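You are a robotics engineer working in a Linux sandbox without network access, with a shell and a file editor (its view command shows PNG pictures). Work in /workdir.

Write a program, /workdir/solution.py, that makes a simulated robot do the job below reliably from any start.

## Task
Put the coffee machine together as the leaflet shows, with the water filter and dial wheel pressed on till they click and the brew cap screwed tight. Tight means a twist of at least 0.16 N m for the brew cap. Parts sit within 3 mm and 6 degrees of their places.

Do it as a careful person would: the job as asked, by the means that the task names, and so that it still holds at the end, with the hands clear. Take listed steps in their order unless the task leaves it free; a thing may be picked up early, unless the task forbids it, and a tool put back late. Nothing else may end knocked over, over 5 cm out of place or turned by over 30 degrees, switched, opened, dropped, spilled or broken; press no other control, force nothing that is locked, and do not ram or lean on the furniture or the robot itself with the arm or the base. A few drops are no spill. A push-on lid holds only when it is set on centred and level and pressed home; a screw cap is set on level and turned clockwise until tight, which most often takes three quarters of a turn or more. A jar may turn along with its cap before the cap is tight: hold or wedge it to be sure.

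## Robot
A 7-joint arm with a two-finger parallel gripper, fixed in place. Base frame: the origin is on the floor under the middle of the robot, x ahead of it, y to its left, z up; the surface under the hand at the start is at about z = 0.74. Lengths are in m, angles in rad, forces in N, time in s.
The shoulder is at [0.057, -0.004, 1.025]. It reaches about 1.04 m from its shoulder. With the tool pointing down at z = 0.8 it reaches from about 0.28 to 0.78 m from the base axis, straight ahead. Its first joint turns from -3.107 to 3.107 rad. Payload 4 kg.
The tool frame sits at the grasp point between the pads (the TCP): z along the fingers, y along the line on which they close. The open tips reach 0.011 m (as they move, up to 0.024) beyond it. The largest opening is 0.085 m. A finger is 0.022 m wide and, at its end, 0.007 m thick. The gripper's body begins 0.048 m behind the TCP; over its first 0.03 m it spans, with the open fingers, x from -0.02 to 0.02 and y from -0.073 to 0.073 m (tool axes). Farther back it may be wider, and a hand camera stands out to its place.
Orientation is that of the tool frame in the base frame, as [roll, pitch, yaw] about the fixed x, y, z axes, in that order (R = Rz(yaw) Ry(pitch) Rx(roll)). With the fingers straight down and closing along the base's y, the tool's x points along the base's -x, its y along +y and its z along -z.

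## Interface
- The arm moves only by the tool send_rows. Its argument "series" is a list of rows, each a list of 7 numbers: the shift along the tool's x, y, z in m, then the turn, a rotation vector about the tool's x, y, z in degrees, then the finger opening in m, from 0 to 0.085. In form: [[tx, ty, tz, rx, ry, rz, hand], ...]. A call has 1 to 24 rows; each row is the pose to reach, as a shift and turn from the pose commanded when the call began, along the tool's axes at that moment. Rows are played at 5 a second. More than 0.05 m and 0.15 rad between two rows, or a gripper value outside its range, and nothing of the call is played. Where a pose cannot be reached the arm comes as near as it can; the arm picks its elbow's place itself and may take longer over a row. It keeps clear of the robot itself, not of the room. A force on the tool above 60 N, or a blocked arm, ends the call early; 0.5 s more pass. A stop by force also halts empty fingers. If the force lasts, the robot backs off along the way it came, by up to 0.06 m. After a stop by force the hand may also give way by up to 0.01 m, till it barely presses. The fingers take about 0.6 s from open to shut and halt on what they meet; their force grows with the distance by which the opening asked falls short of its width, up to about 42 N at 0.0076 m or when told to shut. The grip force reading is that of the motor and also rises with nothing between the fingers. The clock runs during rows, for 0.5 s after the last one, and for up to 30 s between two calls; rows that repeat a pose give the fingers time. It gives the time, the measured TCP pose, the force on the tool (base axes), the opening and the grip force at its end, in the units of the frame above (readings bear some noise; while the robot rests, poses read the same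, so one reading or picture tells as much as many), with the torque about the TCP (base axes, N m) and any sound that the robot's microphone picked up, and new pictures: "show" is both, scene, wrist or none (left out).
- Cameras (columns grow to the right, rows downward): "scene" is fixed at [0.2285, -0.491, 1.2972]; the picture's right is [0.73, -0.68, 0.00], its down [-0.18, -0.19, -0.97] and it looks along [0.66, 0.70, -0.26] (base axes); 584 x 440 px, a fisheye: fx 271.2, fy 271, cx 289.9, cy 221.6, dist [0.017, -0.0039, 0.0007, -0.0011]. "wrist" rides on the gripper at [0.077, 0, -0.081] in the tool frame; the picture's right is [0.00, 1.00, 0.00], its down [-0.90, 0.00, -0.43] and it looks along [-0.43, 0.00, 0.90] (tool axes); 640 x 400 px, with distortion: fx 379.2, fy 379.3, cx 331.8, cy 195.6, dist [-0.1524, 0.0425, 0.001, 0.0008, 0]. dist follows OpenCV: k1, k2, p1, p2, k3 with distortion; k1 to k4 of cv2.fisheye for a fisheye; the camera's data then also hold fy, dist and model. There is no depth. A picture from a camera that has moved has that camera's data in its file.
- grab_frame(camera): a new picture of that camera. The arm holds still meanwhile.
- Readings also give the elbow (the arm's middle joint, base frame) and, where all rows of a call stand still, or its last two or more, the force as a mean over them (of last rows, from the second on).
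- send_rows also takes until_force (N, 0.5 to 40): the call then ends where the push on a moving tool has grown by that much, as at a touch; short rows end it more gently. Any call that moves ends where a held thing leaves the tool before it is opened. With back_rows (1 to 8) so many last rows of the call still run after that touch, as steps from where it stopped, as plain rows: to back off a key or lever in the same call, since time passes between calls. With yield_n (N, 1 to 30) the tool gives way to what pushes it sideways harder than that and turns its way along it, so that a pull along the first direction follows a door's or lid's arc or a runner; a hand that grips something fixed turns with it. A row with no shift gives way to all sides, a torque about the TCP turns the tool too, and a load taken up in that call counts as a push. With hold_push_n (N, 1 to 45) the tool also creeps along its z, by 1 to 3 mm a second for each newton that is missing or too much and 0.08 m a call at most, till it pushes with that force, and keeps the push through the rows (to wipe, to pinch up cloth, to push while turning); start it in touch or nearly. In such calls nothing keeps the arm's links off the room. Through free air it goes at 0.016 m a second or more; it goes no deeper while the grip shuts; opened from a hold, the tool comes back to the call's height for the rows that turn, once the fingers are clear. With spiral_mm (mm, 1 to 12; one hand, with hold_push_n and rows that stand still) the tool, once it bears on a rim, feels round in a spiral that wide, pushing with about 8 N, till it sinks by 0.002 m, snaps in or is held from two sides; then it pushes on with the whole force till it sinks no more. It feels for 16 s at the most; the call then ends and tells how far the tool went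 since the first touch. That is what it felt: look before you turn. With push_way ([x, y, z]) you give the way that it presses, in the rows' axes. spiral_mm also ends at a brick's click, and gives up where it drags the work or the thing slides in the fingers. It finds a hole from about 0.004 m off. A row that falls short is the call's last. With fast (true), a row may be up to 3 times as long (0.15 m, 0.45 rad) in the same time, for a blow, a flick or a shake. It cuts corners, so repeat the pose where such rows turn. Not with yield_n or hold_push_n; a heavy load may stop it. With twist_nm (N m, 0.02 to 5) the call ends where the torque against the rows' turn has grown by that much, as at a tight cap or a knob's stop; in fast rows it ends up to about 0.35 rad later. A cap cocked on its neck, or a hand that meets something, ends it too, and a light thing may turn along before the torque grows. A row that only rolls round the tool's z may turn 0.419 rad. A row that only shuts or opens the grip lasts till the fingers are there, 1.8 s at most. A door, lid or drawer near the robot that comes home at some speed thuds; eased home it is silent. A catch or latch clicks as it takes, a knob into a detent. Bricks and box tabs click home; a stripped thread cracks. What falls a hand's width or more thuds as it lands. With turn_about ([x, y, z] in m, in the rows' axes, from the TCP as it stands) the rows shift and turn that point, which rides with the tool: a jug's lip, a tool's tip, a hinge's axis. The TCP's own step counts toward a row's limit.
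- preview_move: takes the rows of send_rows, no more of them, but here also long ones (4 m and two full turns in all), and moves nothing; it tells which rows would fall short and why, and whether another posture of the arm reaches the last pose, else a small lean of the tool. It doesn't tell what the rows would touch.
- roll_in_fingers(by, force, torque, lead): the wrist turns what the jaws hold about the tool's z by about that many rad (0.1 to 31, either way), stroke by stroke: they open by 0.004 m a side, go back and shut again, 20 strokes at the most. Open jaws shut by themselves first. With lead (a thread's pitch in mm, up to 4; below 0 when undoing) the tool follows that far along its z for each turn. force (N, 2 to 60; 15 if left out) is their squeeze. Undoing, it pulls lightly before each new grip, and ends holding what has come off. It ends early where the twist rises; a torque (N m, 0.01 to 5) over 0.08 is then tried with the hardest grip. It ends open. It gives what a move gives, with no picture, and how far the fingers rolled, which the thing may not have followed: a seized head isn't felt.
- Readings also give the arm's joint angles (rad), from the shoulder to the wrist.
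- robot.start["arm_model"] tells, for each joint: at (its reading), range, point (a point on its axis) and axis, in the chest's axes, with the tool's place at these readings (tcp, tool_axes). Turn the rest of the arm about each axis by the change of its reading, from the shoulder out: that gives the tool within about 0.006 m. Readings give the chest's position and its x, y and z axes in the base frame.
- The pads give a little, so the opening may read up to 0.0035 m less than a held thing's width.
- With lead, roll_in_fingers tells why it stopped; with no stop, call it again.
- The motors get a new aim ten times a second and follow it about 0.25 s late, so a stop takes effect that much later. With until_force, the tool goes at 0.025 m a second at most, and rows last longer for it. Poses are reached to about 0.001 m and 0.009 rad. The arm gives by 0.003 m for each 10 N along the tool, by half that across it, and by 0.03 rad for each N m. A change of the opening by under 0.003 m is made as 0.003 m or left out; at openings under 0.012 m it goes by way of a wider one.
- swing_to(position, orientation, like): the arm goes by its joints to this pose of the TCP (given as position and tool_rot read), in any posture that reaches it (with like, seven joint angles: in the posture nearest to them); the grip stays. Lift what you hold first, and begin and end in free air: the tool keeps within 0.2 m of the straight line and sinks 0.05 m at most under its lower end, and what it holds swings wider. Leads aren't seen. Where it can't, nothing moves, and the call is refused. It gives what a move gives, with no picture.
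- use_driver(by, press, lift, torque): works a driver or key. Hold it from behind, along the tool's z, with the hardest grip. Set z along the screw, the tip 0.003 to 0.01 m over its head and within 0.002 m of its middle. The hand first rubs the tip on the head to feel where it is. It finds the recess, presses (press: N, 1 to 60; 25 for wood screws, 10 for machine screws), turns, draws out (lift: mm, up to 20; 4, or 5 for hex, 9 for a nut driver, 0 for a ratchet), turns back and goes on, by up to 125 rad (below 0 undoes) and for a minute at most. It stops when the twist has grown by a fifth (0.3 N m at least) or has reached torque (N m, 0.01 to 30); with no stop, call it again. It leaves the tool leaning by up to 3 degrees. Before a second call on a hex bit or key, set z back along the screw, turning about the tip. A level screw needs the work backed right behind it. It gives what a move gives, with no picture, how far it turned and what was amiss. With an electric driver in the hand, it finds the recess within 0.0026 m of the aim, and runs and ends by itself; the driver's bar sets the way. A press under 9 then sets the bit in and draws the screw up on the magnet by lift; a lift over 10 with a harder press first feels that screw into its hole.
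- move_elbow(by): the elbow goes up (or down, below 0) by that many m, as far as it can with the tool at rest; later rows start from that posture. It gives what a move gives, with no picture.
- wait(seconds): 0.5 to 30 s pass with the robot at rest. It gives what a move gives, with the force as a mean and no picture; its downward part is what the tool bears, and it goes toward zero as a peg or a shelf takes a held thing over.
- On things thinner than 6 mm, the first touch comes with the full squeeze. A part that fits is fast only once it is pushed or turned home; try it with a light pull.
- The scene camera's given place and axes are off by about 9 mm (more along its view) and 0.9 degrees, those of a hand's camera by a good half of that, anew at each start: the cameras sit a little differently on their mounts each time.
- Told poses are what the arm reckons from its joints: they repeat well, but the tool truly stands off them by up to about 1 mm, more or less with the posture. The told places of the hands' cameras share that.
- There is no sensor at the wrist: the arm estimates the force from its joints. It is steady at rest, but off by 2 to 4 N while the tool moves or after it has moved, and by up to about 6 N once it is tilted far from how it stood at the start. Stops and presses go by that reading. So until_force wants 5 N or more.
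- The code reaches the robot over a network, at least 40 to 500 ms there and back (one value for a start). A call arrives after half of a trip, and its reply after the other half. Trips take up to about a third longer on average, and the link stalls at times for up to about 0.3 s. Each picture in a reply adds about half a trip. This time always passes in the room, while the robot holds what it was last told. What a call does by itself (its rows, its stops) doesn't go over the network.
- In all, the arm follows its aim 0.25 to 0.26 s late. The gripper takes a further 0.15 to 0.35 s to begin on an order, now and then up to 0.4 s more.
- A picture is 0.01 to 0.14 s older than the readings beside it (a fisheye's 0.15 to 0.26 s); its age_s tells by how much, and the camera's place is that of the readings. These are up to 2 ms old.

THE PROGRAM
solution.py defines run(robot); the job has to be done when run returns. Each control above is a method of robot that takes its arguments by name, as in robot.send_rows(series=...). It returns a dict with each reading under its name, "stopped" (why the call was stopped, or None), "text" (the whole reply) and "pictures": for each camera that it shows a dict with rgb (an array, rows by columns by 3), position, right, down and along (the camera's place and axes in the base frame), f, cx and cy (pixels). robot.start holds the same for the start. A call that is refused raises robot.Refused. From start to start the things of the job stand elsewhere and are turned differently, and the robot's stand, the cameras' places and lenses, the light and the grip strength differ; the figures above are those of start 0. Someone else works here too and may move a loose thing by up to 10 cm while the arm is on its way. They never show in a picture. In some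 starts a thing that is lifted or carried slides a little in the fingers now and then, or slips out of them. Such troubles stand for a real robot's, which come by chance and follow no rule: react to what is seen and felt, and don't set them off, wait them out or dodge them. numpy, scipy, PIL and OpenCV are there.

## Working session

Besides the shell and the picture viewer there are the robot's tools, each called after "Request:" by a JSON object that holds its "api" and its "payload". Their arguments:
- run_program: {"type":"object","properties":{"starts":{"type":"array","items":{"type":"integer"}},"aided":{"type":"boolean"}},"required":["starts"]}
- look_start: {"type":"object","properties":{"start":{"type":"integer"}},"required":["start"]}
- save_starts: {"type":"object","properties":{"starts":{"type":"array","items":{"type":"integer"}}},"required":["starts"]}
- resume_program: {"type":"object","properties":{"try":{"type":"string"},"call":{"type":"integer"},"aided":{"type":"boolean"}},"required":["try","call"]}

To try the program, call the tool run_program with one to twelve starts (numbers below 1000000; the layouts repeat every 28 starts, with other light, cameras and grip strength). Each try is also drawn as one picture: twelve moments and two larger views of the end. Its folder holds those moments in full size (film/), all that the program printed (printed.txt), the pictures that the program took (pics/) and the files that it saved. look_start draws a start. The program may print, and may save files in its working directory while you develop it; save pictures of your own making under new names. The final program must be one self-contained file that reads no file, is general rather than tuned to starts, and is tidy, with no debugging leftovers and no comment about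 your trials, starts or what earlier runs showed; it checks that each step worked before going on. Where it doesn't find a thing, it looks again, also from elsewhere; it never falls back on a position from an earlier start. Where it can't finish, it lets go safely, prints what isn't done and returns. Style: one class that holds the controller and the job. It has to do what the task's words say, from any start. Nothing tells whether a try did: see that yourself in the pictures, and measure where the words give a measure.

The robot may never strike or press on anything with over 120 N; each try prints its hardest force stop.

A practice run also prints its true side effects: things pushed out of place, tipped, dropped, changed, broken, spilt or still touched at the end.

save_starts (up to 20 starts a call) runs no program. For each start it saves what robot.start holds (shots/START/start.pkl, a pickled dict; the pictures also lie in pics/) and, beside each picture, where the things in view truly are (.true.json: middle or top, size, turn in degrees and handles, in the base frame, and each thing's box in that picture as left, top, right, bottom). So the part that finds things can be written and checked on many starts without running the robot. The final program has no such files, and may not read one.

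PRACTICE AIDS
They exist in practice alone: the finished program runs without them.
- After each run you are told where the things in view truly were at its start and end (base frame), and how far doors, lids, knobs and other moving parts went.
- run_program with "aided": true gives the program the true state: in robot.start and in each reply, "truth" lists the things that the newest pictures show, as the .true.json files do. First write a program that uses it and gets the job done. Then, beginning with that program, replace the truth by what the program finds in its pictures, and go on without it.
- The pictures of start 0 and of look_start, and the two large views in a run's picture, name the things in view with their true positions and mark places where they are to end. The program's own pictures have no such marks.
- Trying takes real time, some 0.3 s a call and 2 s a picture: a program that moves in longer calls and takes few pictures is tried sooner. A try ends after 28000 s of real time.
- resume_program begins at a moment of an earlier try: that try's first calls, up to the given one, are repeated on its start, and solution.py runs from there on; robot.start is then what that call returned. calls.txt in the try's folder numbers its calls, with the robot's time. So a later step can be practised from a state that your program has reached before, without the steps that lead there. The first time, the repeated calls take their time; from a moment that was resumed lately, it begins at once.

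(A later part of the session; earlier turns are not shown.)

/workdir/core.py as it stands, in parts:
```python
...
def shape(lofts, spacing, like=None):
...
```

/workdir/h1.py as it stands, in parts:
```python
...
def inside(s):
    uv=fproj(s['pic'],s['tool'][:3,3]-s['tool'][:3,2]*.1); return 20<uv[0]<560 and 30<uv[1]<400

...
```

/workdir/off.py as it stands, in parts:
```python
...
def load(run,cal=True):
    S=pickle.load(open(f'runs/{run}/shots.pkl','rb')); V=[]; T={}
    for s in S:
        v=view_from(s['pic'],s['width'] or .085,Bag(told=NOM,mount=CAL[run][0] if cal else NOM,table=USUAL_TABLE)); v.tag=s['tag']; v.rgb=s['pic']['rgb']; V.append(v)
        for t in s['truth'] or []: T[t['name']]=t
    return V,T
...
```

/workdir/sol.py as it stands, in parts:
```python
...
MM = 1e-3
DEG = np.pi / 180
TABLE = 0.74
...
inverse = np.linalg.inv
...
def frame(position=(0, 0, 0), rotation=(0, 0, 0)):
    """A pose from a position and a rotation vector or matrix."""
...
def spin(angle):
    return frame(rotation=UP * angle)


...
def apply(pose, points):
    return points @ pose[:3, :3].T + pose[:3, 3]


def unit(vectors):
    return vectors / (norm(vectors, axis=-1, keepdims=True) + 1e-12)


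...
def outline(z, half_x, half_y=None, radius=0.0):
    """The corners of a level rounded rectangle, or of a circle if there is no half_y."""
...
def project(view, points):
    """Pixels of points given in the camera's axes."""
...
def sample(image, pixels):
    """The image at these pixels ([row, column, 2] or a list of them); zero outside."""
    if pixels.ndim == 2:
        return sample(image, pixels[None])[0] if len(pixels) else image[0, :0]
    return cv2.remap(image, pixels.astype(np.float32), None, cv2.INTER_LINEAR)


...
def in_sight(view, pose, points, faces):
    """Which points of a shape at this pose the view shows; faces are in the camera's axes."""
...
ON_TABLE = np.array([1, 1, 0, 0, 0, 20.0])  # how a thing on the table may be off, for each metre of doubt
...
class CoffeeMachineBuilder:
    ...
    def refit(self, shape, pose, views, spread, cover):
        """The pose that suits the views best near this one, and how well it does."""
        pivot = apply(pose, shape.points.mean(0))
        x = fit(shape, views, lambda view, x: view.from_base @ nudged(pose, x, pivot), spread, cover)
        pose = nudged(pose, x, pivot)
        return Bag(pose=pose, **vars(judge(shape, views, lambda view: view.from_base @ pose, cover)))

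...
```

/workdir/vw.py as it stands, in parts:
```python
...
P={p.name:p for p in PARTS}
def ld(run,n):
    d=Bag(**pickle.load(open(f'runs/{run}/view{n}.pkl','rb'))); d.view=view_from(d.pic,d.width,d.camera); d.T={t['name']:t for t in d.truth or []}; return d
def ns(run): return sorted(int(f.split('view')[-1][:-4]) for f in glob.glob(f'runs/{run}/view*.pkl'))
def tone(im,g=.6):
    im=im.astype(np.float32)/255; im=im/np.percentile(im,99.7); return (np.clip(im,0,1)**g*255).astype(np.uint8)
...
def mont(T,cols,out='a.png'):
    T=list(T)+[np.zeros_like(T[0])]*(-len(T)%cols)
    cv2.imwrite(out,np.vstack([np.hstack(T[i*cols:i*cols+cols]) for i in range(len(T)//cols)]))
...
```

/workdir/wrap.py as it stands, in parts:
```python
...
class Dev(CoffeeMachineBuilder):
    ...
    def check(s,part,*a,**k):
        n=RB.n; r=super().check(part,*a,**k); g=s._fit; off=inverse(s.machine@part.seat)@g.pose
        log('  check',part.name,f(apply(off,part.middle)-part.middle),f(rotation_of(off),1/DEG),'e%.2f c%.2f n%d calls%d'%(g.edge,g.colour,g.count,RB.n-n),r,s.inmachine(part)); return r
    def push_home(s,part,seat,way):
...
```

```bash
cd /workdir && grep -n "blocked" runs/016_start9/log.txt | head -3; grep -n "swing_to" runs/016_start9/replies.txt | awk -F: '{print $2":"$3":"$4":"$5}' | cut -c1-330 | sed -n '1,400p' | grep -n "" | tail -25 | cut -c1-300; grep "located coffee spout" runs/01[3-6]*/log.txt | cut -c1-170
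```

```text
187: 599  1183   > swing_to stopped=the arm was blocked (hand on something outside); the command {'stops so far': 1} F [-0.8, 0.9, 2.8] at [0.3162, -0.6442, 1.2064]
194: 606  1206   > swing_to stopped=the arm was blocked (hand on something outside); the command {'stops so far': 2} F [0.3, 0.8, 2.2] at [0.3154, -0.6445, 1.2132]
201: 613  1232   > swing_to stopped=the arm was blocked; the commanded pose is now the measured  {'stops so far': 3} F [-0.8, 2.1, 2.9] at [0.3155, -0.6444, 1.215]
69:#599 swing_to {'position': [0.42580310660392173, -0.42916228279090507, 1.5428109066225268], 'like': [0.43547084167006234, -0.30991700749476814, 0.9959999999999687, 1.5721652277543081, -0.9986058542316893, -0.16381752982881026, 0.9539431934936382], 'orientation': [-0.9920206084404517, -1.174143352
70:#600 swing_to {'position': [0.6581179092737286, -0.12935819948472743, 1.675089027850096], 'like': [0.3300239986964191, 0.15956459571121184, 0.9099999999999998, 0.8975956415929474, -1.0507264253689814, 0.5171161004451936, 0.9383483057216466], 'orientation': [0.7376037499686998, -1.2824978545582342
71:#601 swing_to {'position': [0.4831561378556639, -0.2950558449243064, 1.0070000000000001], 'like': [-0.6279520026071619, 0.9471291914224237, -4.440892098500626e-16, 0.5851912831858946, -0.036452850737962894, 2.04204, -0.08030338855670682], 'orientation': [3.141592653589793, 0.47123889803846897, -0
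72:#605 swing_to {'position': [0.2877718950918928, -0.6751252046679841, 1.2045529661890857], 'like': [1.4364923801626959, -0.6195902707666106, 1.995333333333332, 1.1008809856831823, -2.0277023477316733, -1.1070195958478175, 2.004588980799406], 'orientation': [-2.7891688335160105, -0.7536927757248427
73:#606 swing_to {'position': [0.42713676999116756, -0.4285783341774846, 1.541574103099319], 'like': [0.4379847603253919, -0.30918054153322116, 0.997666666666664, 1.5737619713663646, -0.9954046954633471, -0.16303919169563486, 0.9491779615988118], 'orientation': [-0.997198560213191, -1.17465786297761
74:#607 swing_to {'position': [0.6582687266850342, -0.12681784846647942, 1.677563381596813], 'like': [0.32902399869641896, 0.15956459571121184, 0.9014999999999997, 0.8930956415929474, -1.0437264253689815, 0.5116161004451936, 0.9443483057216466], 'orientation': [0.7534047273210734, -1.270919850386223
75:#608 swing_to {'position': [0.4831561378556639, -0.2950558449243064, 1.0070000000000001], 'like': [-0.6279520026071621, 0.9471291914224237, -4.440892098500626e-16, 0.5851912831858946, -0.036452850737962894, 2.04204, -0.08030338855670682], 'orientation': [3.141592653589793, 0.47123889803846897, -0
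76:#612 swing_to {'position': [0.2873044912228942, -0.675640061163889, 1.2050136929005177], 'like': [1.4338257134960295, -0.620923604099944, 1.9919999999999987, 1.0988809856831823, -2.02836901439834, -1.1070195958478175, 2.004588980799406], 'orientation': [-2.7844140828400064, -0.7518277084118673, -
77:#613 swing_to {'position': [0.42662917419347646, -0.42846502894455685, 1.5425209784358176], 'like': [0.4366514269920587, -0.30984720819988776, 0.9959999999999973, 1.5727619713663645, -0.9957380287966804, -0.16303919169563486, 0.9491779615988118], 'orientation': [-0.9948483550237379, -1.1730204555
78:#614 swing_to {'position': [0.6596428020900338, -0.12815193015342943, 1.6736546925837816], 'like': [0.320523998696419, 0.1620645957112119, 0.9024999999999997, 0.8955956415929474, -1.0582264253689815, 0.5241161004451935, 0.9433483057216467], 'orientation': [0.7488468165110612, -1.2845010008925775,
79:#615 swing_to {'position': [0.4831561378556639, -0.2950558449243064, 1.0070000000000001], 'like': [-0.6279520026071619, 0.9471291914224238, -4.440892098500626e-16, 0.5851912831858946, -0.036452850737962894, 2.04204, -0.0803033885567066], 'orientation': [3.141592653589793, 0.47123889803846897, -0.
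80:#619 swing_to {'position': [0.2853413338854901, -0.676094745610658, 1.2022044195378832], 'like': [1.4372433437816228, -0.6209184498452196, 2.002666666666662, 1.0988758218229866, -2.032926142188874, -1.1083446598741458, 2.004939167958651], 'orientation': [-2.792063598920839, -0.748639271804696, -1
81:#620 swing_to {'position': [0.42545192845878604, -0.43058327264016794, 1.5415954718261728], 'like': [0.4384866875632458, -0.30983689969043904, 1.0013333333333243, 1.5727516436459732, -0.997852284377748, -0.16368931974829182, 0.9488783359173021], 'orientation': [-1.00256810603918, -1.1711976321989
82:#621 swing_to {'position': [0.6586477200791239, -0.13019207087467646, 1.672665017972117], 'like': [0.3255239986964189, 0.1600645957112119, 0.9099999999999998, 0.9000956415929473, -1.0577264253689815, 0.5241161004451935, 0.9348483057216466], 'orientation': [0.7278801936843269, -1.2924935718565431,
83:#622 swing_to {'position': [0.4831561378556639, -0.2950558449243064, 1.0070000000000001], 'like': [-0.6279520026071621, 0.9471291914224238, -4.440892098500626e-16, 0.5851912831858946, -0.036452850737962894, 2.04204, -0.08030338855670682], 'orientation': [3.141592653589793, 0.47123889803846897, -0
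84:#626 swing_to {'position': [0.30124851712661516, -0.6717155310056899, 1.225041293773712], 'like': [1.415419205409823, -0.6221979242475455, 1.9140000000000135, 1.105488522004071, -1.9738317333109483, -1.103591279864263, 1.9637755972667232], 'orientation': [-2.716271979816238, -0.7752779739165532, 
85:#627 swing_to {'position': [0.43714741641583077, -0.4109360875958019, 1.5483039719064895], 'like': [0.4288384108196457, -0.31039584849509105, 0.9570000000000269, 1.575977044008142, -0.9666634666218967, -0.16118255972852658, 0.9235511945334465], 'orientation': [-0.9567708837073108, -1.173970386367
86:#628 swing_to {'position': [0.6670885130683044, -0.11832244710623678, 1.6616626953284284], 'like': [0.30302399869641894, 0.1620645957112119, 0.8524999999999998, 0.9000956415929473, -1.0102264253689814, 0.5341161004451938, 0.8953483057216467], 'orientation': [0.7814797103309027, -1.319006939844623
87:#629 swing_to {'position': [0.4831561378556639, -0.2950558449243064, 1.0070000000000001], 'like': [-0.6279520026071621, 0.9471291914224238, -4.440892098500626e-16, 0.5851912831858946, -0.036452850737962894, 2.04204, -0.0803033885567066], 'orientation': [3.141592653589793, 0.47123889803846897, -0.
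88:#633 swing_to {'position': [0.2994220238544649, -0.6728480070226901, 1.2250581056562635], 'like': [1.414492380162696, -0.622923604099944, 1.9166666666666652, 1.1008809856831823, -1.9783690143983403, -1.1043529291811511, 1.972588980799406], 'orientation': [-2.7201243203174283, -0.7747325559400858,
89:#634 swing_to {'position': [0.4351887833605508, -0.41273328519494873, 1.549323644552782], 'like': [0.426984760325392, -0.31084720819988776, 0.9583333333333306, 1.5737619713663646, -0.9707380287966805, -0.1617058583623019, 0.9331779615988118], 'orientation': [-0.9474730747672759, -1.17675995350845
90:#635 swing_to {'position': [0.6658514288525841, -0.12129404568336877, 1.6627253962193433], 'like': [0.31602399869641906, 0.1620645957112119, 0.8719999999999998, 0.9025956415929473, -1.0132264253689813, 0.5291161004451936, 0.9058483057216467], 'orientation': [0.7959937364541669, -1.309805392571572
91:#642 swing_to {'position': [0.3735884455258798, -0.2063032684002921, 1.0070000000000001], 'like': [-0.5600171012962408, 0.0012602396250431802, -1.7416623698807143e-15, 2.046611846891628, 0.03755013794741084, 0.780991047735291, -0.10813186949874933], 'orientation': [3.141592653589793, -0.314159265
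92:#647 swing_to {'position': [0.42700676149125627, -0.21652819389716332, 1.0070000000000001], 'like': [-0.5329394974809785, 0.31611760451916004, -2.7755575615628914e-17, 1.6065854205340284, -1.0408340855860843e-17, 1.2188896285366049, -1.7409461380954494], 'orientation': [-3.141592653589793, 0.0, -
93:#660 swing_to {'position': [0.5337130429887379, 0.10467415037282941, 1.041903819432869], 'like': [0.2177166496350007, 0.4305726759438527, -3.469446951953614e-18, 1.319011999173127, -1.1535911115245767e-16, 1.3920079784728134, 2.791856924451926], 'orientation': [3.141592653589793, 0.0, 3.009573574
runs/015_start10/log.txt: 520  1096 located coffee spout [726 182 740] err[-0.2 -0.6 0.0] yaw0.1 tilt0 e0.70 c0.72
runs/016_start18/log.txt: 445  1011 located coffee spout [674 463 740] err[2.0 1.0 0.0] yaw-0.1 tilt0 e0.49 c0.78
runs/016_start21/log.txt: 436   971 located coffee spout [605 31 740] err[0.5 -0.7 0.0] yaw0.1 tilt0 e0.75 c0.73
runs/016_start21/log.txt: 485  1074 located coffee spout [560 245 740] err[0.4 -0.1 0.0] yaw1.0 tilt0 e0.72 c0.70
runs/016_start26/log.txt: 502  1162 located coffee spout [646 329 740] err[0.5 -0.8 0.0] yaw0.1 tilt0 e0.65 c0.71
runs/016_start5/log.txt: 512  1164 located coffee spout [586 -358 740] err[-0.5 -0.6 0.0] yaw0.3 tilt0 e0.73 c0.74
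runs/016_start9/log.txt: 561  1082 located coffee spout [330 -155 740] err[0.5 0.2 0.0] yaw-180.0 tilt0 e0.80 c0.68
runs/016_start9/log.txt: 644  1337 located coffee spout [411 -235 740] err[-0.5 1.2 0.0] yaw-0.3 tilt0 e0.80 c0.59
```

```bash
cd /workdir && sed -n 178,192p runs/016_start9/log.txt | cut -c1-200; python3 - <<'E'
import re
T=open('/workdir/runs/016_start9/replies.txt').read()
for blk in re.split(r'(?m)^#',T)[1:]:
    n=int(blk.split()[0])
    if 588<=n<=608:
        j=re.search(r'joint angles: (\[.*?\])',blk); p=re.search(r'(?m)^position: (\[.*?\])',blk); l=re.search(r"'like': \[(.*?)\]",blk)
        print(n,blk.split()[1],j and j.group(1),p and p.group(1), l and [round(float(x),2) for x in l.group(1).split(',')])
E
```

```text
 579  1117   advance short 17.0 off [-0.1 0.0 17.0] F [-0.7 0.1 2.0]
 580  1134   > send_rows stopped=None {'the tool went since the first touch': [-0.0041, -0.0037, -0.001]} F [3.0, 1.2, 9.5] at [0.5309, 0.1011, 0.9217]
 581  1135   press 9 {'spiral_mm': 4} moved [-3.7 -3.5 -1.2] F [3.6 2.1 6.0] clicks 2
 583  1137   load SLID [1.1 1.2] t4.4 e0.54>0.68 err[0.8 -1.3 0.6] yaw179.6 tilt5
 583  1137 !! TROUBLE it has slid in the fingers in insert < fit_part < fit_part
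 587  1148   load SLID [0.1 0.3] t0.5 e0.61>0.60 err[0.1 0.4 1.2] yaw-179.9 tilt4
 589  1152   > send_rows stopped=stopped in row 12: the force on the tool changed by as much  {} F [-0.6, -1.7, 1.9] at [0.3935, -0.2549, 0.7878]
 589  1152   advance short 3.8 off [-0.1 -0.2 3.8] F [-0.6 -1.7 1.9]
 589  1152   letgo at [353.0 -54.2 -117.0][0.1 0.7 -122.3] F [-0.6 -1.7 1.9]
 599  1183   > swing_to stopped=the arm was blocked (hand on something outside); the command {'stops so far': 1} F [-0.8, 0.9, 2.8] at [0.3162, -0.6442, 1.2064]
 599  1183 !! TROUBLE the hand met something in swing < go < look
 600  1189   > swing_to stopped=None {'stops so far': 1} F [-0.6, -1.5, 1.9] at [0.6579, -0.1302, 1.6755]
 601  1197   > swing_to stopped=None {'stops so far': 1} F [0.2, -3.5, 0.6] at [0.4818, -0.294, 1.0055]
 602  1199   > send_rows stopped=None {'stops so far': 1} F [0.6, -1.4, -0.4] at [0.483, -0.2946, 0.9161]
 604  1201   > send_rows stopped=None {'stops so far': 1} F [-0.1, -3.9, 1.2] at [0.4808, -0.2945, 1.0067]
588 send_rows [-0.223, 0.691, 0.721, 1.943, -0.74, 0.805, -0.88] [0.3935, -0.2549, 0.8069] None
589 send_rows [-0.262, 0.721, 0.675, 1.96, -0.792, 0.757, -0.826] [0.3935, -0.2549, 0.7878] None
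590 send_rows [-0.262, 0.721, 0.675, 1.96, -0.792, 0.757, -0.826] [0.3936, -0.255, 0.7878] None
591 send_rows [-0.206, 0.634, 0.761, 1.918, -0.674, 0.873, -0.925] [0.3914, -0.2576, 0.8376] None
592 send_rows [-0.206, 0.634, 0.761, 1.918, -0.674, 0.874, -0.925] [0.3914, -0.2576, 0.8376] None
593 send_rows [-0.073, 0.384, 0.92, 1.655, -0.396, 1.29, -1.189] [0.39, -0.2579, 1.0071] None
594 swing_to [2.424, -0.934, 2.951, 0.628, -3.033, -2.049, 3.035] [0.4814, -0.2943, 1.0056] [-0.63, 0.95, -0.0, 0.59, -0.04, 2.04, -0.08]
595 send_rows [2.325, -1.007, 2.69, 0.827, -2.855, -1.833, 2.93] [0.4833, -0.2947, 0.9164] None
596 grab_frame None None None
597 send_rows [2.431, -0.932, 2.988, 0.623, -3.065, -2.053, 3.061] [0.4819, -0.2941, 1.0068] None
598 swing_to [1.353, -0.654, 1.874, 1.168, -2.075, -1.11, 2.023] [0.3169, -0.6446, 1.1839] [1.43, -0.62, 1.99, 1.1, -2.03, -1.11, 2.01]
599 swing_to [1.288, -0.628, 1.82, 1.21, -2.065, -1.045, 1.957] [0.3162, -0.6442, 1.2064] [0.44, -0.31, 1.0, 1.57, -1.0, -0.16, 0.95]
600 swing_to [0.337, 0.131, 0.89, 0.913, -1.002, 0.517, 0.918] [0.6579, -0.1302, 1.6755] [0.33, 0.16, 0.91, 0.9, -1.05, 0.52, 0.94]
601 swing_to [2.431, -0.93, 2.983, 0.63, -3.056, -2.046, 3.051] [0.4818, -0.294, 1.0055] [-0.63, 0.95, -0.0, 0.59, -0.04, 2.04, -0.08]
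602 send_rows [2.327, -1.011, 2.693, 0.82, -2.857, -1.838, 2.925] [0.483, -0.2946, 0.9161] None
603 grab_frame None None None
604 send_rows [2.435, -0.93, 2.993, 0.628, -3.06, -2.051, 3.06] [0.4808, -0.2945, 1.0067] None
605 swing_to [1.36, -0.651, 1.881, 1.171, -2.068, -1.108, 2.019] [0.3169, -0.6447, 1.1839] [1.44, -0.62, 2.0, 1.1, -2.03, -1.11, 2.0]
606 swing_to [1.286, -0.628, 1.803, 1.201, -2.051, -1.056, 1.969] [0.3154, -0.6445, 1.2132] [0.44, -0.31, 1.0, 1.57, -1.0, -0.16, 0.95]
607 swing_to [0.365, 0.131, 0.911, 0.92, -1.014, 0.501, 0.946] [0.6586, -0.127, 1.6776] [0.33, 0.16, 0.9, 0.89, -1.04, 0.51, 0.94]
608 swing_to [2.428, -0.934, 2.962, 0.627, -3.039, -2.051, 3.04] [0.4816, -0.2941, 1.0054] [-0.63, 0.95, -0.0, 0.59, -0.04, 2.04, -0.08]
```

```bash
cd /workdir && cat sp.py vw.py fq.py | head -90; ls runs/016_start9/ | grep view | sort -V | tail -22 | tr '\n' ' '; grep -h -i "short" runs/016_*/replies.txt | cut -c1-160 | sed 's/[0-9.-]\+/N/g' | sort | uniq -c | sort -rn | head -8
```

```text
from fq import *
T=[]; p=P['coffee spout']
for run,n in (('011_start5',554),('011_start5',618),('011_start5',622),('011_start0',None),('011_start1',None),('011_start2',None)):
    if n is None:
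        m=int([l for l in open(f'runs/{run}/log.txt') if 'located coffee spout' in l][0].split()[0]); n=[k for k in ns(run) if k<m][-1]
    d=ld2(run,n); t=d.T[p.name]; c=project(d.view,apply(d.view.from_base,np.array(t['centre']))).astype(int)
    im=tone(d.pic['rgb'][...,::-1])[max(0,c[1]-65):c[1]+65,c[0]-85:c[0]+85]; im=cv2.resize(im,(510,390),interpolation=cv2.INTER_CUBIC)[::-1,::-1].copy()
    cv2.putText(im,f'{run} {n} slant %.0f'%(np.degrees(np.arccos(-unit(np.array(t['centre'])-inverse(d.view.from_base)[:3,3])[2]))),(5,15),0,.5,(0,0,255)); T.append(im)
mont(T,3)
from sol import *
import pickle,sys,glob
P={p.name:p for p in PARTS}
def ld(run,n):
    d=Bag(**pickle.load(open(f'runs/{run}/view{n}.pkl','rb'))); d.view=view_from(d.pic,d.width,d.camera); d.T={t['name']:t for t in d.truth or []}; return d
def ns(run): return sorted(int(f.split('view')[-1][:-4]) for f in glob.glob(f'runs/{run}/view*.pkl'))
def tone(im,g=.6):
    im=im.astype(np.float32)/255; im=im/np.percentile(im,99.7); return (np.clip(im,0,1)**g*255).astype(np.uint8)
def draw(d,sc=1,items=None,crop=None,label=''):
    im=cv2.resize(tone(d.pic['rgb'][...,::-1]),None,fx=sc,fy=sc,interpolation=cv2.INTER_CUBIC); v=d.view
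    if items is None:
        items=[(MACHINE,v.from_base@d.machine,(0,255,0))] if d.machine is not None else []
        items+=[(P[n].shape,v.from_base@d.machine@P[n].seat,(255,255,0)) for n in d.seated]
        if d.held: items.append((P[d.held[0]].shape,inverse(d.camera.mount)@d.held[1],(0,0,255)))
    for shape,pose,c in items:
        for p in trace(shape,v,pose,NO_FACES)[1]: cv2.circle(im,tuple(((p+.5)*sc-.5).round().astype(int)),0 if sc<2 else 1,c,-1)
    if crop: x,y,w,h=[int(k*sc) for k in crop]; im=im[y:y+h,x:x+w]
    im=im[::-1,::-1].copy(); cv2.putText(im,label,(5,15),0,.5,(0,255,255)); return im
def mont(T,cols,out='a.png'):
    T=list(T)+[np.zeros_like(T[0])]*(-len(T)%cols)
    cv2.imwrite(out,np.vstack([np.hstack(T[i*cols:i*cols+cols]) for i in range(len(T)//cols)]))
if __name__=='__main__':
    run,cols,sc=sys.argv[1],int(sys.argv[2]),float(sys.argv[3]); plain=sys.argv[4]=='p'
    mont([draw(ld(run,int(n)),sc,[] if plain else None,label=n) for n in sys.argv[5:]],cols)
from vw import *
C=pickle.load(open('cams.pkl','rb'))
def ld2(run,n):
    d=Bag(**pickle.load(open(f'runs/{run}/view{n}.pkl','rb'))); d.camera=C.get(run,d.camera); d.view=view_from(d.pic,d.width,d.camera); d.T={t['name']:t for t in d.truth or []}; return d
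if __name__=='__main__':
  T=[]; run=sys.argv[1]
  for n in map(int,sys.argv[2:]):
    d=ld2(run,n); v=d.view; p=P[d.held[0]]; M=inverse(d.camera.mount); pose=d.held[1]
    x=fit(p.shape,[v],lambda _,x:M@nudged(pose,x,UP*.012),np.array([2,0,2,0,10,0])*MM,no_cover); pose=nudged(pose,x,UP*.012); print(n,(x[[0,2]]*1e3).round(1),round(x[4]/DEG,1))
    im=draw(d,1.5,[(p.shape,M@pose,(0,0,255))],label=str(n))[::-1,::-1].copy()
    cs,_=cv2.findContours(np.uint8(cv2.resize(v.free,None,fx=1.5,fy=1.5)>.5),cv2.RETR_LIST,cv2.CHAIN_APPROX_NONE); cv2.drawContours(im,cs,-1,(0,255,0),1)
    T.append(im[:,220:760])
  mont(T,3)
view547.pkl view553.pkl view557.pkl view561.pkl view565.pkl view569.pkl view574.pkl view583.pkl view587.pkl view596.pkl view603.pkl view610.pkl view617.pkl view624.pkl view631.pkl view640.pkl view644.pkl view649.pkl view656.pkl view662.pkl view667.pkl view671.pkl       2 would fall short: row N, N, N, N, N, N, N (row N: joint N, N at its end (N is at the shoulder); short by N m and N rad; another posture of the a
      2 would fall short: row N, N, N, N, N, N (row N: joint N, N at its end (N is at the shoulder); short by N m and N rad; another posture of the arm r
      2 would fall short: row N, N, N, N, N (row N: joint N, N at its end (N is at the shoulder); short by N m and N rad; another posture of the arm reach
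      2 would fall short: row N, N, N (row N: joint N, N at its end (N is at the shoulder); short by N m and N rad; another posture of the arm reaches the l
      2 out of reach, approached as far as the arm can: row N (row N: joint N at its end (N is at the shoulder); short by N m and N rad)
      1 would fall short: row N, N, N, N, N, N, N, N, N (row N: joint N, N at its end (N is at the shoulder); short by N m and N rad; another posture 
      1 would fall short: row N, N, N, N, N, N, N, N (row N: joint N, N at its end (N is at the shoulder); short by N m and N rad; another posture of t
      1 would fall short: row N, N (row N: joint N, N at its end (N is at the shoulder); short by N m and N rad; another posture of the arm reaches the last 
```

```bash
cd /workdir && cat > sp2.py <<'E'
from vw import *
import re
T=[]; p=P['coffee spout']
for run in sys.argv[1:]:
    m=int([l for l in open(f'runs/{run}/log.txt') if 'located coffee spout' in l][0].split()[0]); N=[k for k in ns(run) if k<=m][-2:]+[[k for k in ns(run) if k>m][0]]
    D=[ld(run,n) for n in N]; t=D[0].T[p.name]
    pose=frame((*t['centre'][:2],TABLE))@spin(t['yaw']*DEG)
    B=CoffeeMachineBuilder.__new__(CoffeeMachineBuilder)
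    for n,d in zip(N,D):
        s=''
        for e in (0,np.pi):
            r=B.refit(p.shape,pose@spin(e),[d.view],2*MM*ON_TABLE,no_cover); s+=' e%.2f c%.2f n%d'%(r.edge,r.colour,r.count)
        print(run,n,s)
        c=project(d.view,apply(d.view.from_base,np.array(t['centre']))).astype(int)
        im=np.pad(tone(d.pic['rgb'][...,::-1]),((100,100),(100,100),(0,0)))[c[1]+100-65:c[1]+100+65,c[0]+100-85:c[0]+100+85]; im=cv2.resize(im,(425,325),interpolation=cv2.INTER_CUBIC)[::-1,::-1].copy()
        cv2.putText(im,f'{run} {n} slant %.0f'%(np.degrees(np.arccos(-unit(np.array(t['centre'])-inverse(d.view.from_base)[:3,3])[2]))),(5,15),0,.5,(0,0,255)); T.append(im)
mont(T,3)
E
OMP_NUM_THREADS=1 python3 sp2.py 016_start9 016_start18 016_start21 016_start26
```

```text
016_start9 557  e0.75 c0.47 n249 e0.71 c0.62 n250
016_start9 561  e0.85 c0.99 n191 e0.85 c0.99 n191
016_start9 565  e0.63 c0.94 n227 e0.63 c0.86 n230
016_start18 441  e0.51 c0.96 n249 e0.49 c0.73 n249
016_start18 445  e0.48 c0.99 n250 e0.47 c0.99 n249
016_start18 450  e0.68 c0.89 n243 e0.69 c0.94 n242
016_start21 432  e0.67 c0.67 n282 e0.67 c0.57 n276
016_start21 436  e0.86 c0.99 n191 e0.86 c0.96 n191
016_start21 441  e0.69 c0.68 n249 e0.68 c0.33 n247
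016_start26 498  e0.54 c0.92 n250 e0.52 c0.65 n250
016_start26 502  e0.82 c0.99 n191 e0.83 c0.99 n191
016_start26 507  e0.78 c0.82 n230 e0.78 c0.94 n227
```

View /workdir/a.png

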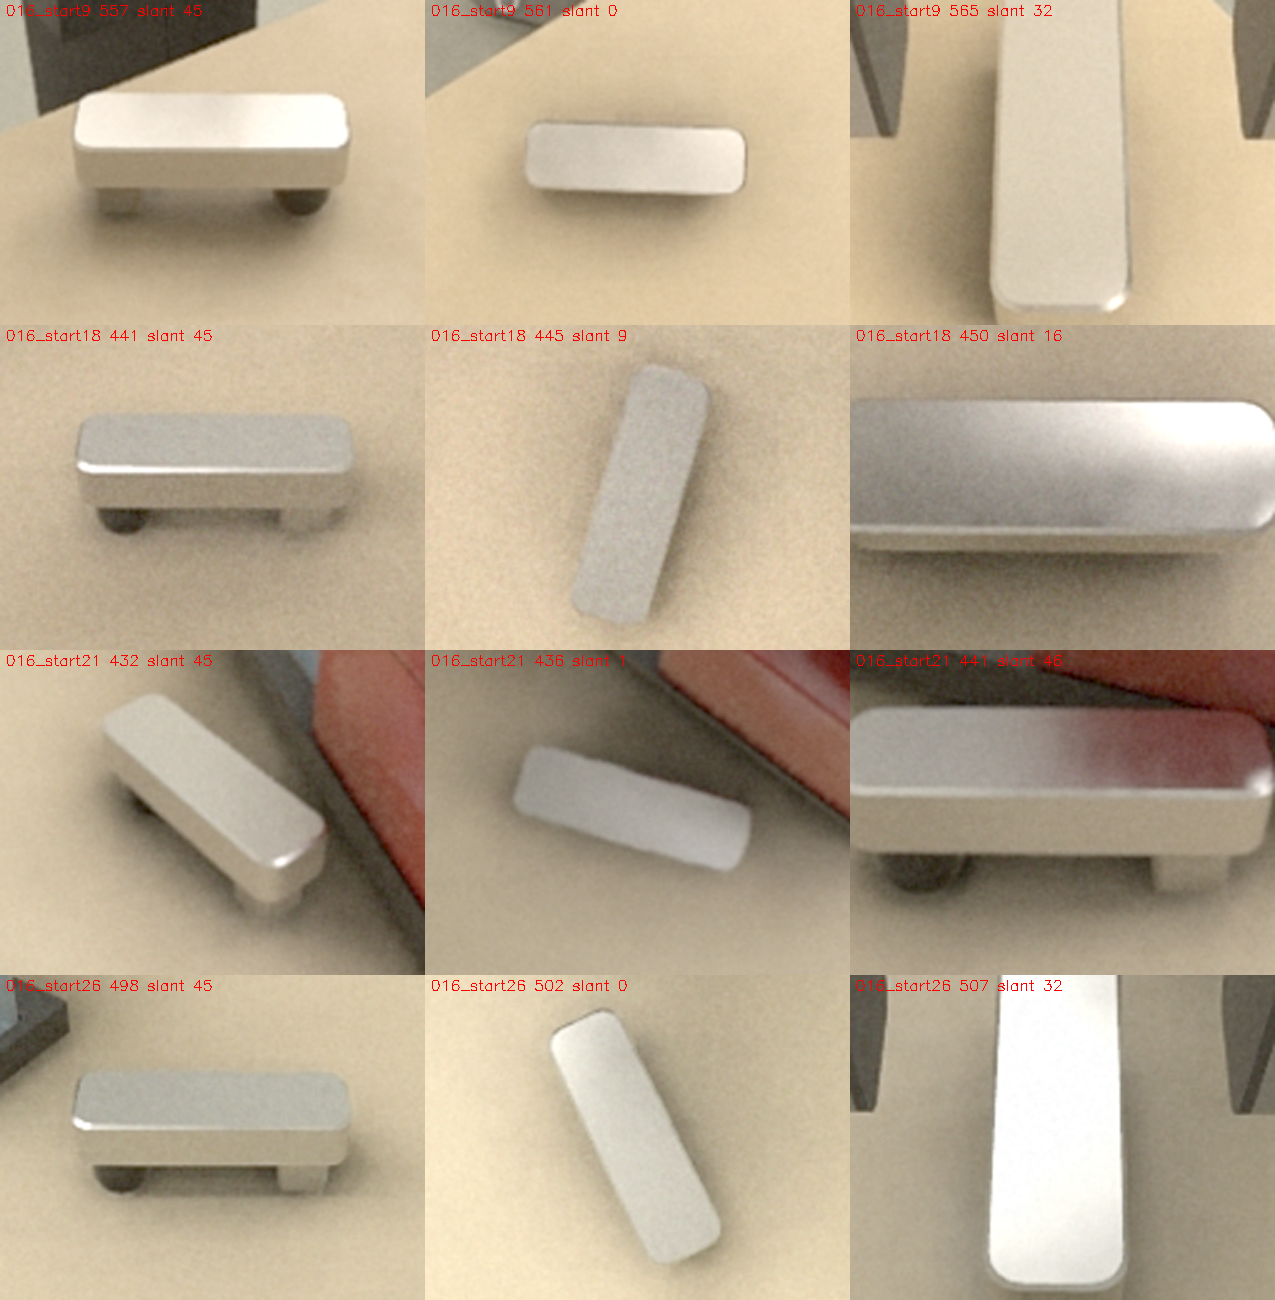

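```bash
cd /workdir && cat > sp3.py <<'E'
from vw import *
import re,os
p=P['coffee spout']
for run in sorted(os.listdir('runs')):
    if run<'010' or not os.path.exists(f'runs/{run}/log.txt'): continue
    for l in open(f'runs/{run}/log.txt'):
        if 'located coffee spout' not in l: continue
        m=int(l.split()[0]); N=[k for k in ns(run) if k<=m][-2:]
        try: D=[ld(run,n) for n in N]; t=D[0].T[p.name]
        except Exception as e: continue
        pose=frame((*t['centre'][:2],TABLE))@spin(t['yaw']*DEG)
        B=CoffeeMachineBuilder.__new__(CoffeeMachineBuilder)
        V=[d.view for d in D]; s=''
        for e in (0,np.pi):
            r=B.refit(p.shape,pose@spin(e),V,2*MM*ON_TABLE,no_cover); s+=' | e%.2f'%r.edge
            for c,spots in p.shape.spots[1:]:
                b=[]
                for v in V:
                    M=v.from_base@r.pose; sp=apply(M,spots[in_sight(v,M,spots,apply(M,p.shape.faces))]); b+=list(sample(v.colour,project(v,sp))[:,0]) if len(sp) else []
                s+=' %s %d %.2f'%(c,len(b),np.mean(b) if b else 0)
        print(run,m,s)
E
OMP_NUM_THREADS=1 python3 sp3.py
```

```text
011_start0 649  | e0.72 steel 0 0.00 black 0 0.00 | e0.72 steel 0 0.00 black 0 0.00
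011_start1 428  | e0.83 steel 4 -0.96 black 4 -1.10 | e0.83 steel 4 -1.19 black 1 -1.01
011_start2 481  | e0.77 steel 8 -0.79 black 8 -1.74 | e0.75 steel 9 -1.69 black 4 -0.78
011_start2 540  | e0.84 steel 7 -0.82 black 8 -1.71 | e0.83 steel 9 -1.65 black 4 -0.81
011_start5 433  | e0.66 steel 6 -0.95 black 7 -1.18 | e0.65 steel 12 -1.02 black 1 -0.98
011_start5 495  | e0.78 steel 4 -1.09 black 1 -1.12 | e0.78 steel 4 -0.86 black 4 -1.08
011_start5 558  | e0.79 steel 4 -1.06 black 1 -1.03 | e0.79 steel 4 -0.82 black 4 -1.06
011_start5 622  | e0.37 steel 4 -0.45 black 1 -0.54 | e0.37 steel 4 -0.49 black 4 -0.59
011_start5 636  | e0.37 steel 4 -0.47 black 1 -0.59 | e0.37 steel 4 -0.56 black 4 -0.58
011_start5 650  | e0.37 steel 4 -0.36 black 1 -0.56 | e0.37 steel 4 -0.54 black 4 -0.47
011_start5 664  | e0.37 steel 4 -0.41 black 1 -0.53 | e0.37 steel 4 -0.48 black 4 -0.55
015_start10 520  | e0.72 steel 11 -0.62 black 5 -1.29 | e0.70 steel 9 -1.23 black 9 -0.61
016_start18 445  | e0.50 steel 9 -0.58 black 9 -1.28 | e0.49 steel 11 -1.14 black 5 -0.59
016_start21 436  | e0.75 steel 12 -0.88 black 6 -1.34 | e0.75 steel 7 -1.64 black 4 -0.85
016_start21 485  | e0.73 steel 11 -0.58 black 5 -1.25 | e0.71 steel 9 -1.24 black 9 -0.55
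016_start26 502  | e0.67 steel 9 -0.67 black 9 -1.40 | e0.66 steel 11 -1.29 black 5 -0.68
016_start5 512  | e0.75 steel 11 -0.60 black 5 -1.27 | e0.73 steel 9 -1.22 black 9 -0.59
016_start9 561  | e0.82 steel 11 -1.07 black 4 -1.64 | e0.80 steel 9 -1.56 black 9 -1.04
016_start9 644  | e0.80 steel 9 -0.94 black 8 -1.81 | e0.79 steel 11 -1.53 black 5 -0.93
```

```bash
cd /workdir && sed -n 1,30p runs/016_start26/log.txt | cut -c1-190; grep -n -B8 -A3 "spiral" runs/016_start21/log.txt | cut -c1-190
```

```text
  20    42 machine [446.1 392.3 740.0][0.0 0.0 -42.7] err [0.6 -0.5 0.0][0.0 0.0 0.3] mount [0.1 0.8 3.7][-0.5 0.3 -0.5]
  37    80 survey () {} missing []
  37    80 == STATE capsule bin
  42    99 located capsule bin [363 614 740] err[0.6 -0.5 0.2] yaw-0.1 tilt0 e0.56 c0.98
  42    99 plan w56 lean-0 at[-0 -25 18] g0.0 s0.4 t0.9 1s
  53   120 picked width 56.0 force 31.1
  58   137   load same [-0.7 1.7] t1.4 e0.59>0.67 err[0.8 1.5 -1.8] yaw0.4 tilt0
  58   137   machine seen [-0.1 0.2 0.7][-0.0 -0.0 0.0] e0.68 n158 
  61   143   > send_rows stopped=stopped in row 8: the force on the tool changed by as much a {} F [2.0, 0.5, -0.9] at [0.3456, 0.3603, 0.8082]
  61   143   advance short 41.1 off [-27.6 -30.5 -0.3] F [2.0 0.5 -0.9]
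  62   152   > send_rows stopped=stopped in row 8: it sank and bears again, or is held from t {'the tool went since the first touch': [0.0333, 0.0374, -0.0033]} F [0.9, -1.5, 0.2] at [0.3792
  63   153   press 9 {'spiral_mm': 4} moved [32.5 36.4 -2.8] F [2.8 0.5 -0.1] clicks 0
  65   157   load same [-0.3 0.1] t-0.6 e0.68>0.66 err[1.4 0.6 -1.7] yaw0.0 tilt2
  65   157   machine seen [-0.0 0.1 0.6][-0.0 -0.0 0.0] e0.72 n159 
  67   161   > send_rows stopped=stopped in row 7: the force on the tool changed by as much a {} F [0.7, -0.7, 1.3] at [0.3454, 0.3609, 0.8078]
  67   161   advance short 40.7 off [-27.8 -29.7 -0.7] F [0.7 -0.7 1.3]
  68   170   > send_rows stopped=stopped in row 8: it sank and bears again, or is held from t {'the tool went since the first touch': [0.0337, 0.0368, -0.0026]} F [1.5, -1.4, 1.3] at [0.3795
  69   171   press 9 {'spiral_mm': 4} moved [32.7 35.5 -2.4] F [2.2 -0.1 -0.5] clicks 0
  70   175 !! TROUBLE it would not go in in insert < fit_part < fit_part
  71   175   NOROAD would fall short: row 15, 16, 17, 18, 19, 20, 21, 22 (row 15: joint 6, 7 at its end (1 is at the shoulder); short by 0.001 m and 1.728 rad; another po
  75   196   load same [-0.6 0.4] t-0.7 e0.57>0.53 err[-0.7 1.3 -2.2] yaw0.7 tilt2
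  79   204   > send_rows stopped=stopped in row 13: the force on the tool changed by as much  {} F [2.4, 0.3, 0.8] at [0.2382, 0.4305, 0.7783]
  79   204   advance short 2.2 off [-0.8 0.1 2.2] F [2.4 0.3 0.8]
  79   204   letgo at [-149.4 -110.5 -28.8][-0.0 0.0 62.9] F [2.4 0.3 0.8]
  84   212 REFUSED swing_to it found no way there; nothing moved {'position': [0.139, 0.422, 0.965], 'like': [1.712, 0.3, -0.0, 1.904, 0.59, 0.924, 1.42], 'orientation': [-3.142, 0.471, -2.7
  91   229 located capsule bin [231 454 740] err[-0.3 -0.1 0.2] yaw0.3 tilt0 e0.59 c0.99
  91   229 plan w56 lean-5 at[0 -24 22] g0.1 s0.0 t0.3 0s
 100   245 picked width 56.0 force 31.5
 104   252   load same [-0.2 0.1] t0.0 e0.60>0.60 err[0.4 0.6 0.3] yaw0.2 tilt1
 104   252   machine seen [0.1 1.2 0.2][-0.0 0.0 0.1] e0.73 n103 
103- 334   700 located brew chamber [391 277 740] err[-0.0 -0.2 0.0] tilt0 e0.73 c0.86
104- 334   700 plan w44 lean-0 at[0 0 38] g0.6 s0.0 t0.6 14s
105- 345   730 picked width 43.2 force 37.2
106- 349   738   load same [0.2 -0.3] t-0.5 e0.66>0.66 err[-1.6 -0.6 -0.5] tilt0
107- 349   738   machine seen [0.2 0.2 -0.0][-0.1 0.1 -0.1] e0.64 n549 
108- 352   744   > send_rows stopped=stopped in row 6: the force on the tool changed by as much a {} F [-2.9, -0.2, 0.8] at [0.5173, 0.0647, 0.9409]
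109- 352   744   advance short 30.0 off [-0.3 0.5 30.0] F [-2.9 -0.2 0.8]
110- 353   748   > send_rows stopped=stopped in row 8: it sank and bears again, or is held from t {'the tool went since the first touch': [-0.001, 0.0002, -0.0294]} F [-0.3, -0.7, -0.8] at [
111: 354   749   press 9 {'spiral_mm': 4} moved [-0.8 0.1 -27.9] F [1.0 -0.6 -2.3] clicks 2
112- 355   749   load same [-0.2 -0.3] t-0.6 e0.65>0.66 err[-0.8 0.1 -0.5] tilt0
113- 355   749   letgo at [-0.6 0.9 2.0][1.4 0.4 0.6] F [1.0 -0.6 -2.3]
114- 359   754   machine seen [0.2 0.2 0.1][-0.1 0.1 -0.1] e0.68 n630 
--
142- 436   971 located coffee spout [605 31 740] err[0.5 -0.7 0.0] yaw0.1 tilt0 e0.75 c0.73
143- 436   971 plan w78 lean20 at[0 0 23] g2.1 s0.4 t1.7 2s
144- 447   992 picked width 78.0 force 37.5
145- 452  1004   load same [-0.1 0.2] t-0.3 e0.65>0.65 err[-0.2 0.0 -0.1] yaw0.2 tilt0
146- 452  1004   machine seen [1.3 0.2 0.1][-0.0 0.0 -0.2] e0.63 n374 
147- 454  1008   > send_rows stopped=stopped in row 6: the force on the tool changed by as much a {} F [-0.2, -2.1, -0.2] at [0.4145, 0.0585, 0.9092]
148- 454  1008   advance short 14.8 off [0.3 0.6 14.8] F [-0.2 -2.1 -0.2]
149- 455  1013   > send_rows stopped=stopped in row 8: it sank and bears again, or is held from t {'the tool went since the first touch': [-0.0003, 0.0007, -0.0137]} F [-0.6, -2.0, 0.8] at [
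150: 456  1014   press 9 {'spiral_mm': 4} moved [-0.3 0.9 -11.7] F [-0.4 0.1 -0.5] clicks 2
151- 458  1016   load same [-0.1 0.2] t-0.2 e0.64>0.65 err[0.0 0.0 -0.2] yaw0.1 tilt0
152- 458  1016   machine seen [1.4 0.3 0.0][-0.0 0.0 -0.2] e0.61 n376 
153- 463  1024   > send_rows stopped=stopped in row 7: the force on the tool changed by as much a {} F [-0.5, -1.8, -1.3] at [0.4145, 0.0588, 0.9087]
154- 463  1024   advance short 14.3 off [0.2 1.0 14.3] F [-0.5 -1.8 -1.3]
155- 464  1028   > send_rows stopped=stopped in row 8: it sank and bears again, or is held from t {'the tool went since the first touch': [-0.0008, 0.0001, -0.0136]} F [-1.7, 0.4, 1.6] at [0
156: 465  1029   press 9 {'spiral_mm': 4} moved [-1.0 0.4 -11.5] F [-1.9 -1.7 -0.9] clicks 2
157- 466  1031 !! TROUBLE it would not go in in insert < fit_part < fit_part
158- 471  1044   load same [-0.1 0.2] t0.1 e0.71>0.71 err[-0.4 -0.8 0.7] yaw0.8 tilt0
159- 475  1051   > send_rows stopped=stopped in row 14: the force on the tool changed by as much  {} F [0.4, -1.2, 0.3] at [0.565, 0.2451, 0.7765]
--
162- 485  1074 located coffee spout [560 245 740] err[0.4 -0.1 0.0] yaw1.0 tilt0 e0.72 c0.70
163- 485  1074 plan w24 lean-0 at[0 24 23] g0.6 s0.0 t0.6 1s
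164- 497  1095 picked width 24.0 force 37.7
165- 501  1104   load same [-0.1 -0.1] t-0.6 e0.70>0.69 err[-0.5 -0.2 -0.5] yaw-0.0 tilt0
166- 501  1104   machine seen [0.3 0.4 -0.1][0.0 0.0 -0.1] e0.72 n239 
167- 506  1112   > send_rows stopped=stopped in row 6: the force on the tool changed by as much a {} F [0.5, 2.4, -1.4] at [0.4375, 0.0642, 0.9202]
168- 506  1112   advance short 14.8 off [-0.4 0.3 14.8] F [0.5 2.4 -1.4]
169- 507  1120   > send_rows stopped=stopped in row 8: it sank and bears again, or is held from t {'the tool went since the first touch': [-0.0011, -0.0003, 0.0002]} F [-0.4, 0.4, 0.5] at [0
170: 508  1122   press 9 {'spiral_mm': 4} moved [-1.2 -0.3 -11.7] F [-1.0 1.0 -2.2] clicks 2
171- 510  1124   load same [0.1 -0.3] t-0.3 e0.69>0.69 err[-0.8 0.4 -0.2] yaw0.2 tilt0
172- 510  1124   machine seen [0.3 0.4 -0.1][0.0 -0.0 -0.1] e0.72 n229 
173- 512  1129   advance short 1.0 off [-0.6 0.3 1.0] F [-2.7 3.2 3.9]
```

```bash
cd /workdir && cat > scn.py <<'E'
import cv2,numpy as np,glob,sys
T=[]
for k in range(28):
    f=glob.glob(f'shots/{k}/pics/*scene.png')[0]; im=cv2.resize(cv2.imread(f),(292,220),interpolation=cv2.INTER_AREA); cv2.putText(im,str(k),(3,18),0,.6,(0,0,255),2); T.append(im)
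T+=[T[0]*0]*2
cv2.imwrite('a.png',np.vstack([np.hstack(T[i*6:i*6+6]) for i in range(5)]))
E
python3 scn.py; ls runs/016_start9/ runs/016_start9/film | head -40 | tr '\n' ' '
```

```text
runs/016_start9/: calls.txt film film.png log.txt pics printed.txt replies.txt solution.py state137.pkl state174.pkl state247.pkl state302.pkl state365.pkl state37.pkl state426.pkl state459.pkl state492.pkl state553.pkl state672.pkl state77.pkl view10.pkl view100.pkl view103.pkl view105.pkl view107.pkl view110.pkl view114.pkl view119.pkl view12.pkl view125.pkl view130.pkl view133.pkl view137.pkl view14.pkl view142.pkl view146.pkl view151.pkl view155.pkl view16.pkl 
```

View /workdir/a.png

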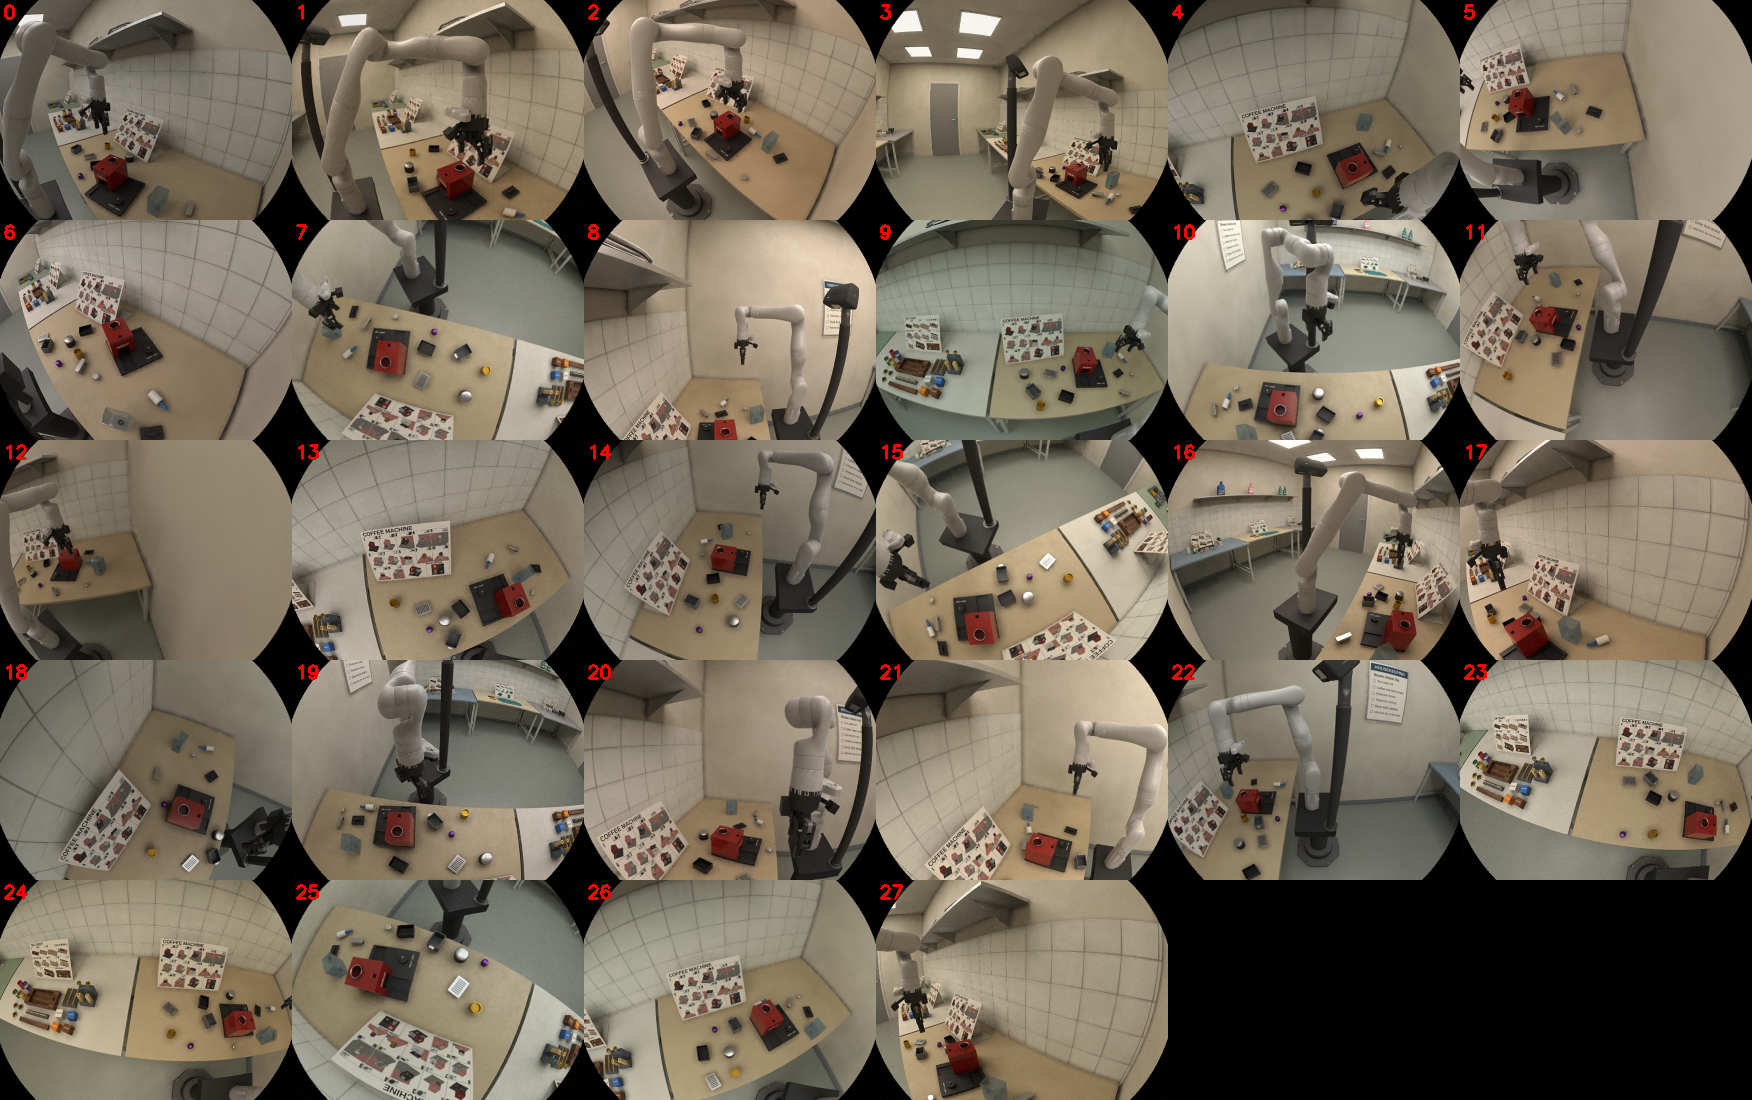

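```bash
cd /workdir && cat > mp.py <<'E'
from vw import *
T=[]
for run in sys.argv[1:]:
    f=sorted(glob.glob(f'runs/{run}/state*.pkl'),key=lambda s:int(s.split('state')[-1][:-4]))[0]; d=Bag(**pickle.load(open(f,'rb'))); g=d.ground
    im=np.zeros((*g.inside.shape,3),np.uint8); im[g.inside>0]=(120,160,180); im[...,2]=np.maximum(im[...,2],g.hill*600)
    px=lambda p:tuple(((np.array(p[:2])-g.cells[0,0,:2])/.005).round().astype(int))
    for r in (.6,.8): cv2.circle(im,px(d.arm.shoulder),int(r/.005),(0,255,0))
    for n,p in d.places.items(): cv2.circle(im,px(p[:3,3]),4,(255,0,0),-1)
    cv2.polylines(im,[np.array([px(p) for p in apply(d.machine,outline(0,.11,.116))])],True,(0,0,0),2)
    im=im.transpose(1,0,2)[::-1,::-1][:300].copy(); cv2.putText(im,run,(5,15),0,.5,(255,255,255)); T.append(im)
mont(T,3)
E
python3 mp.py 016_start9 016_start5 016_start1 016_start18 016_start21 016_start26 015_start10 2>&1 | tail -3
```

```text
(no output)
```

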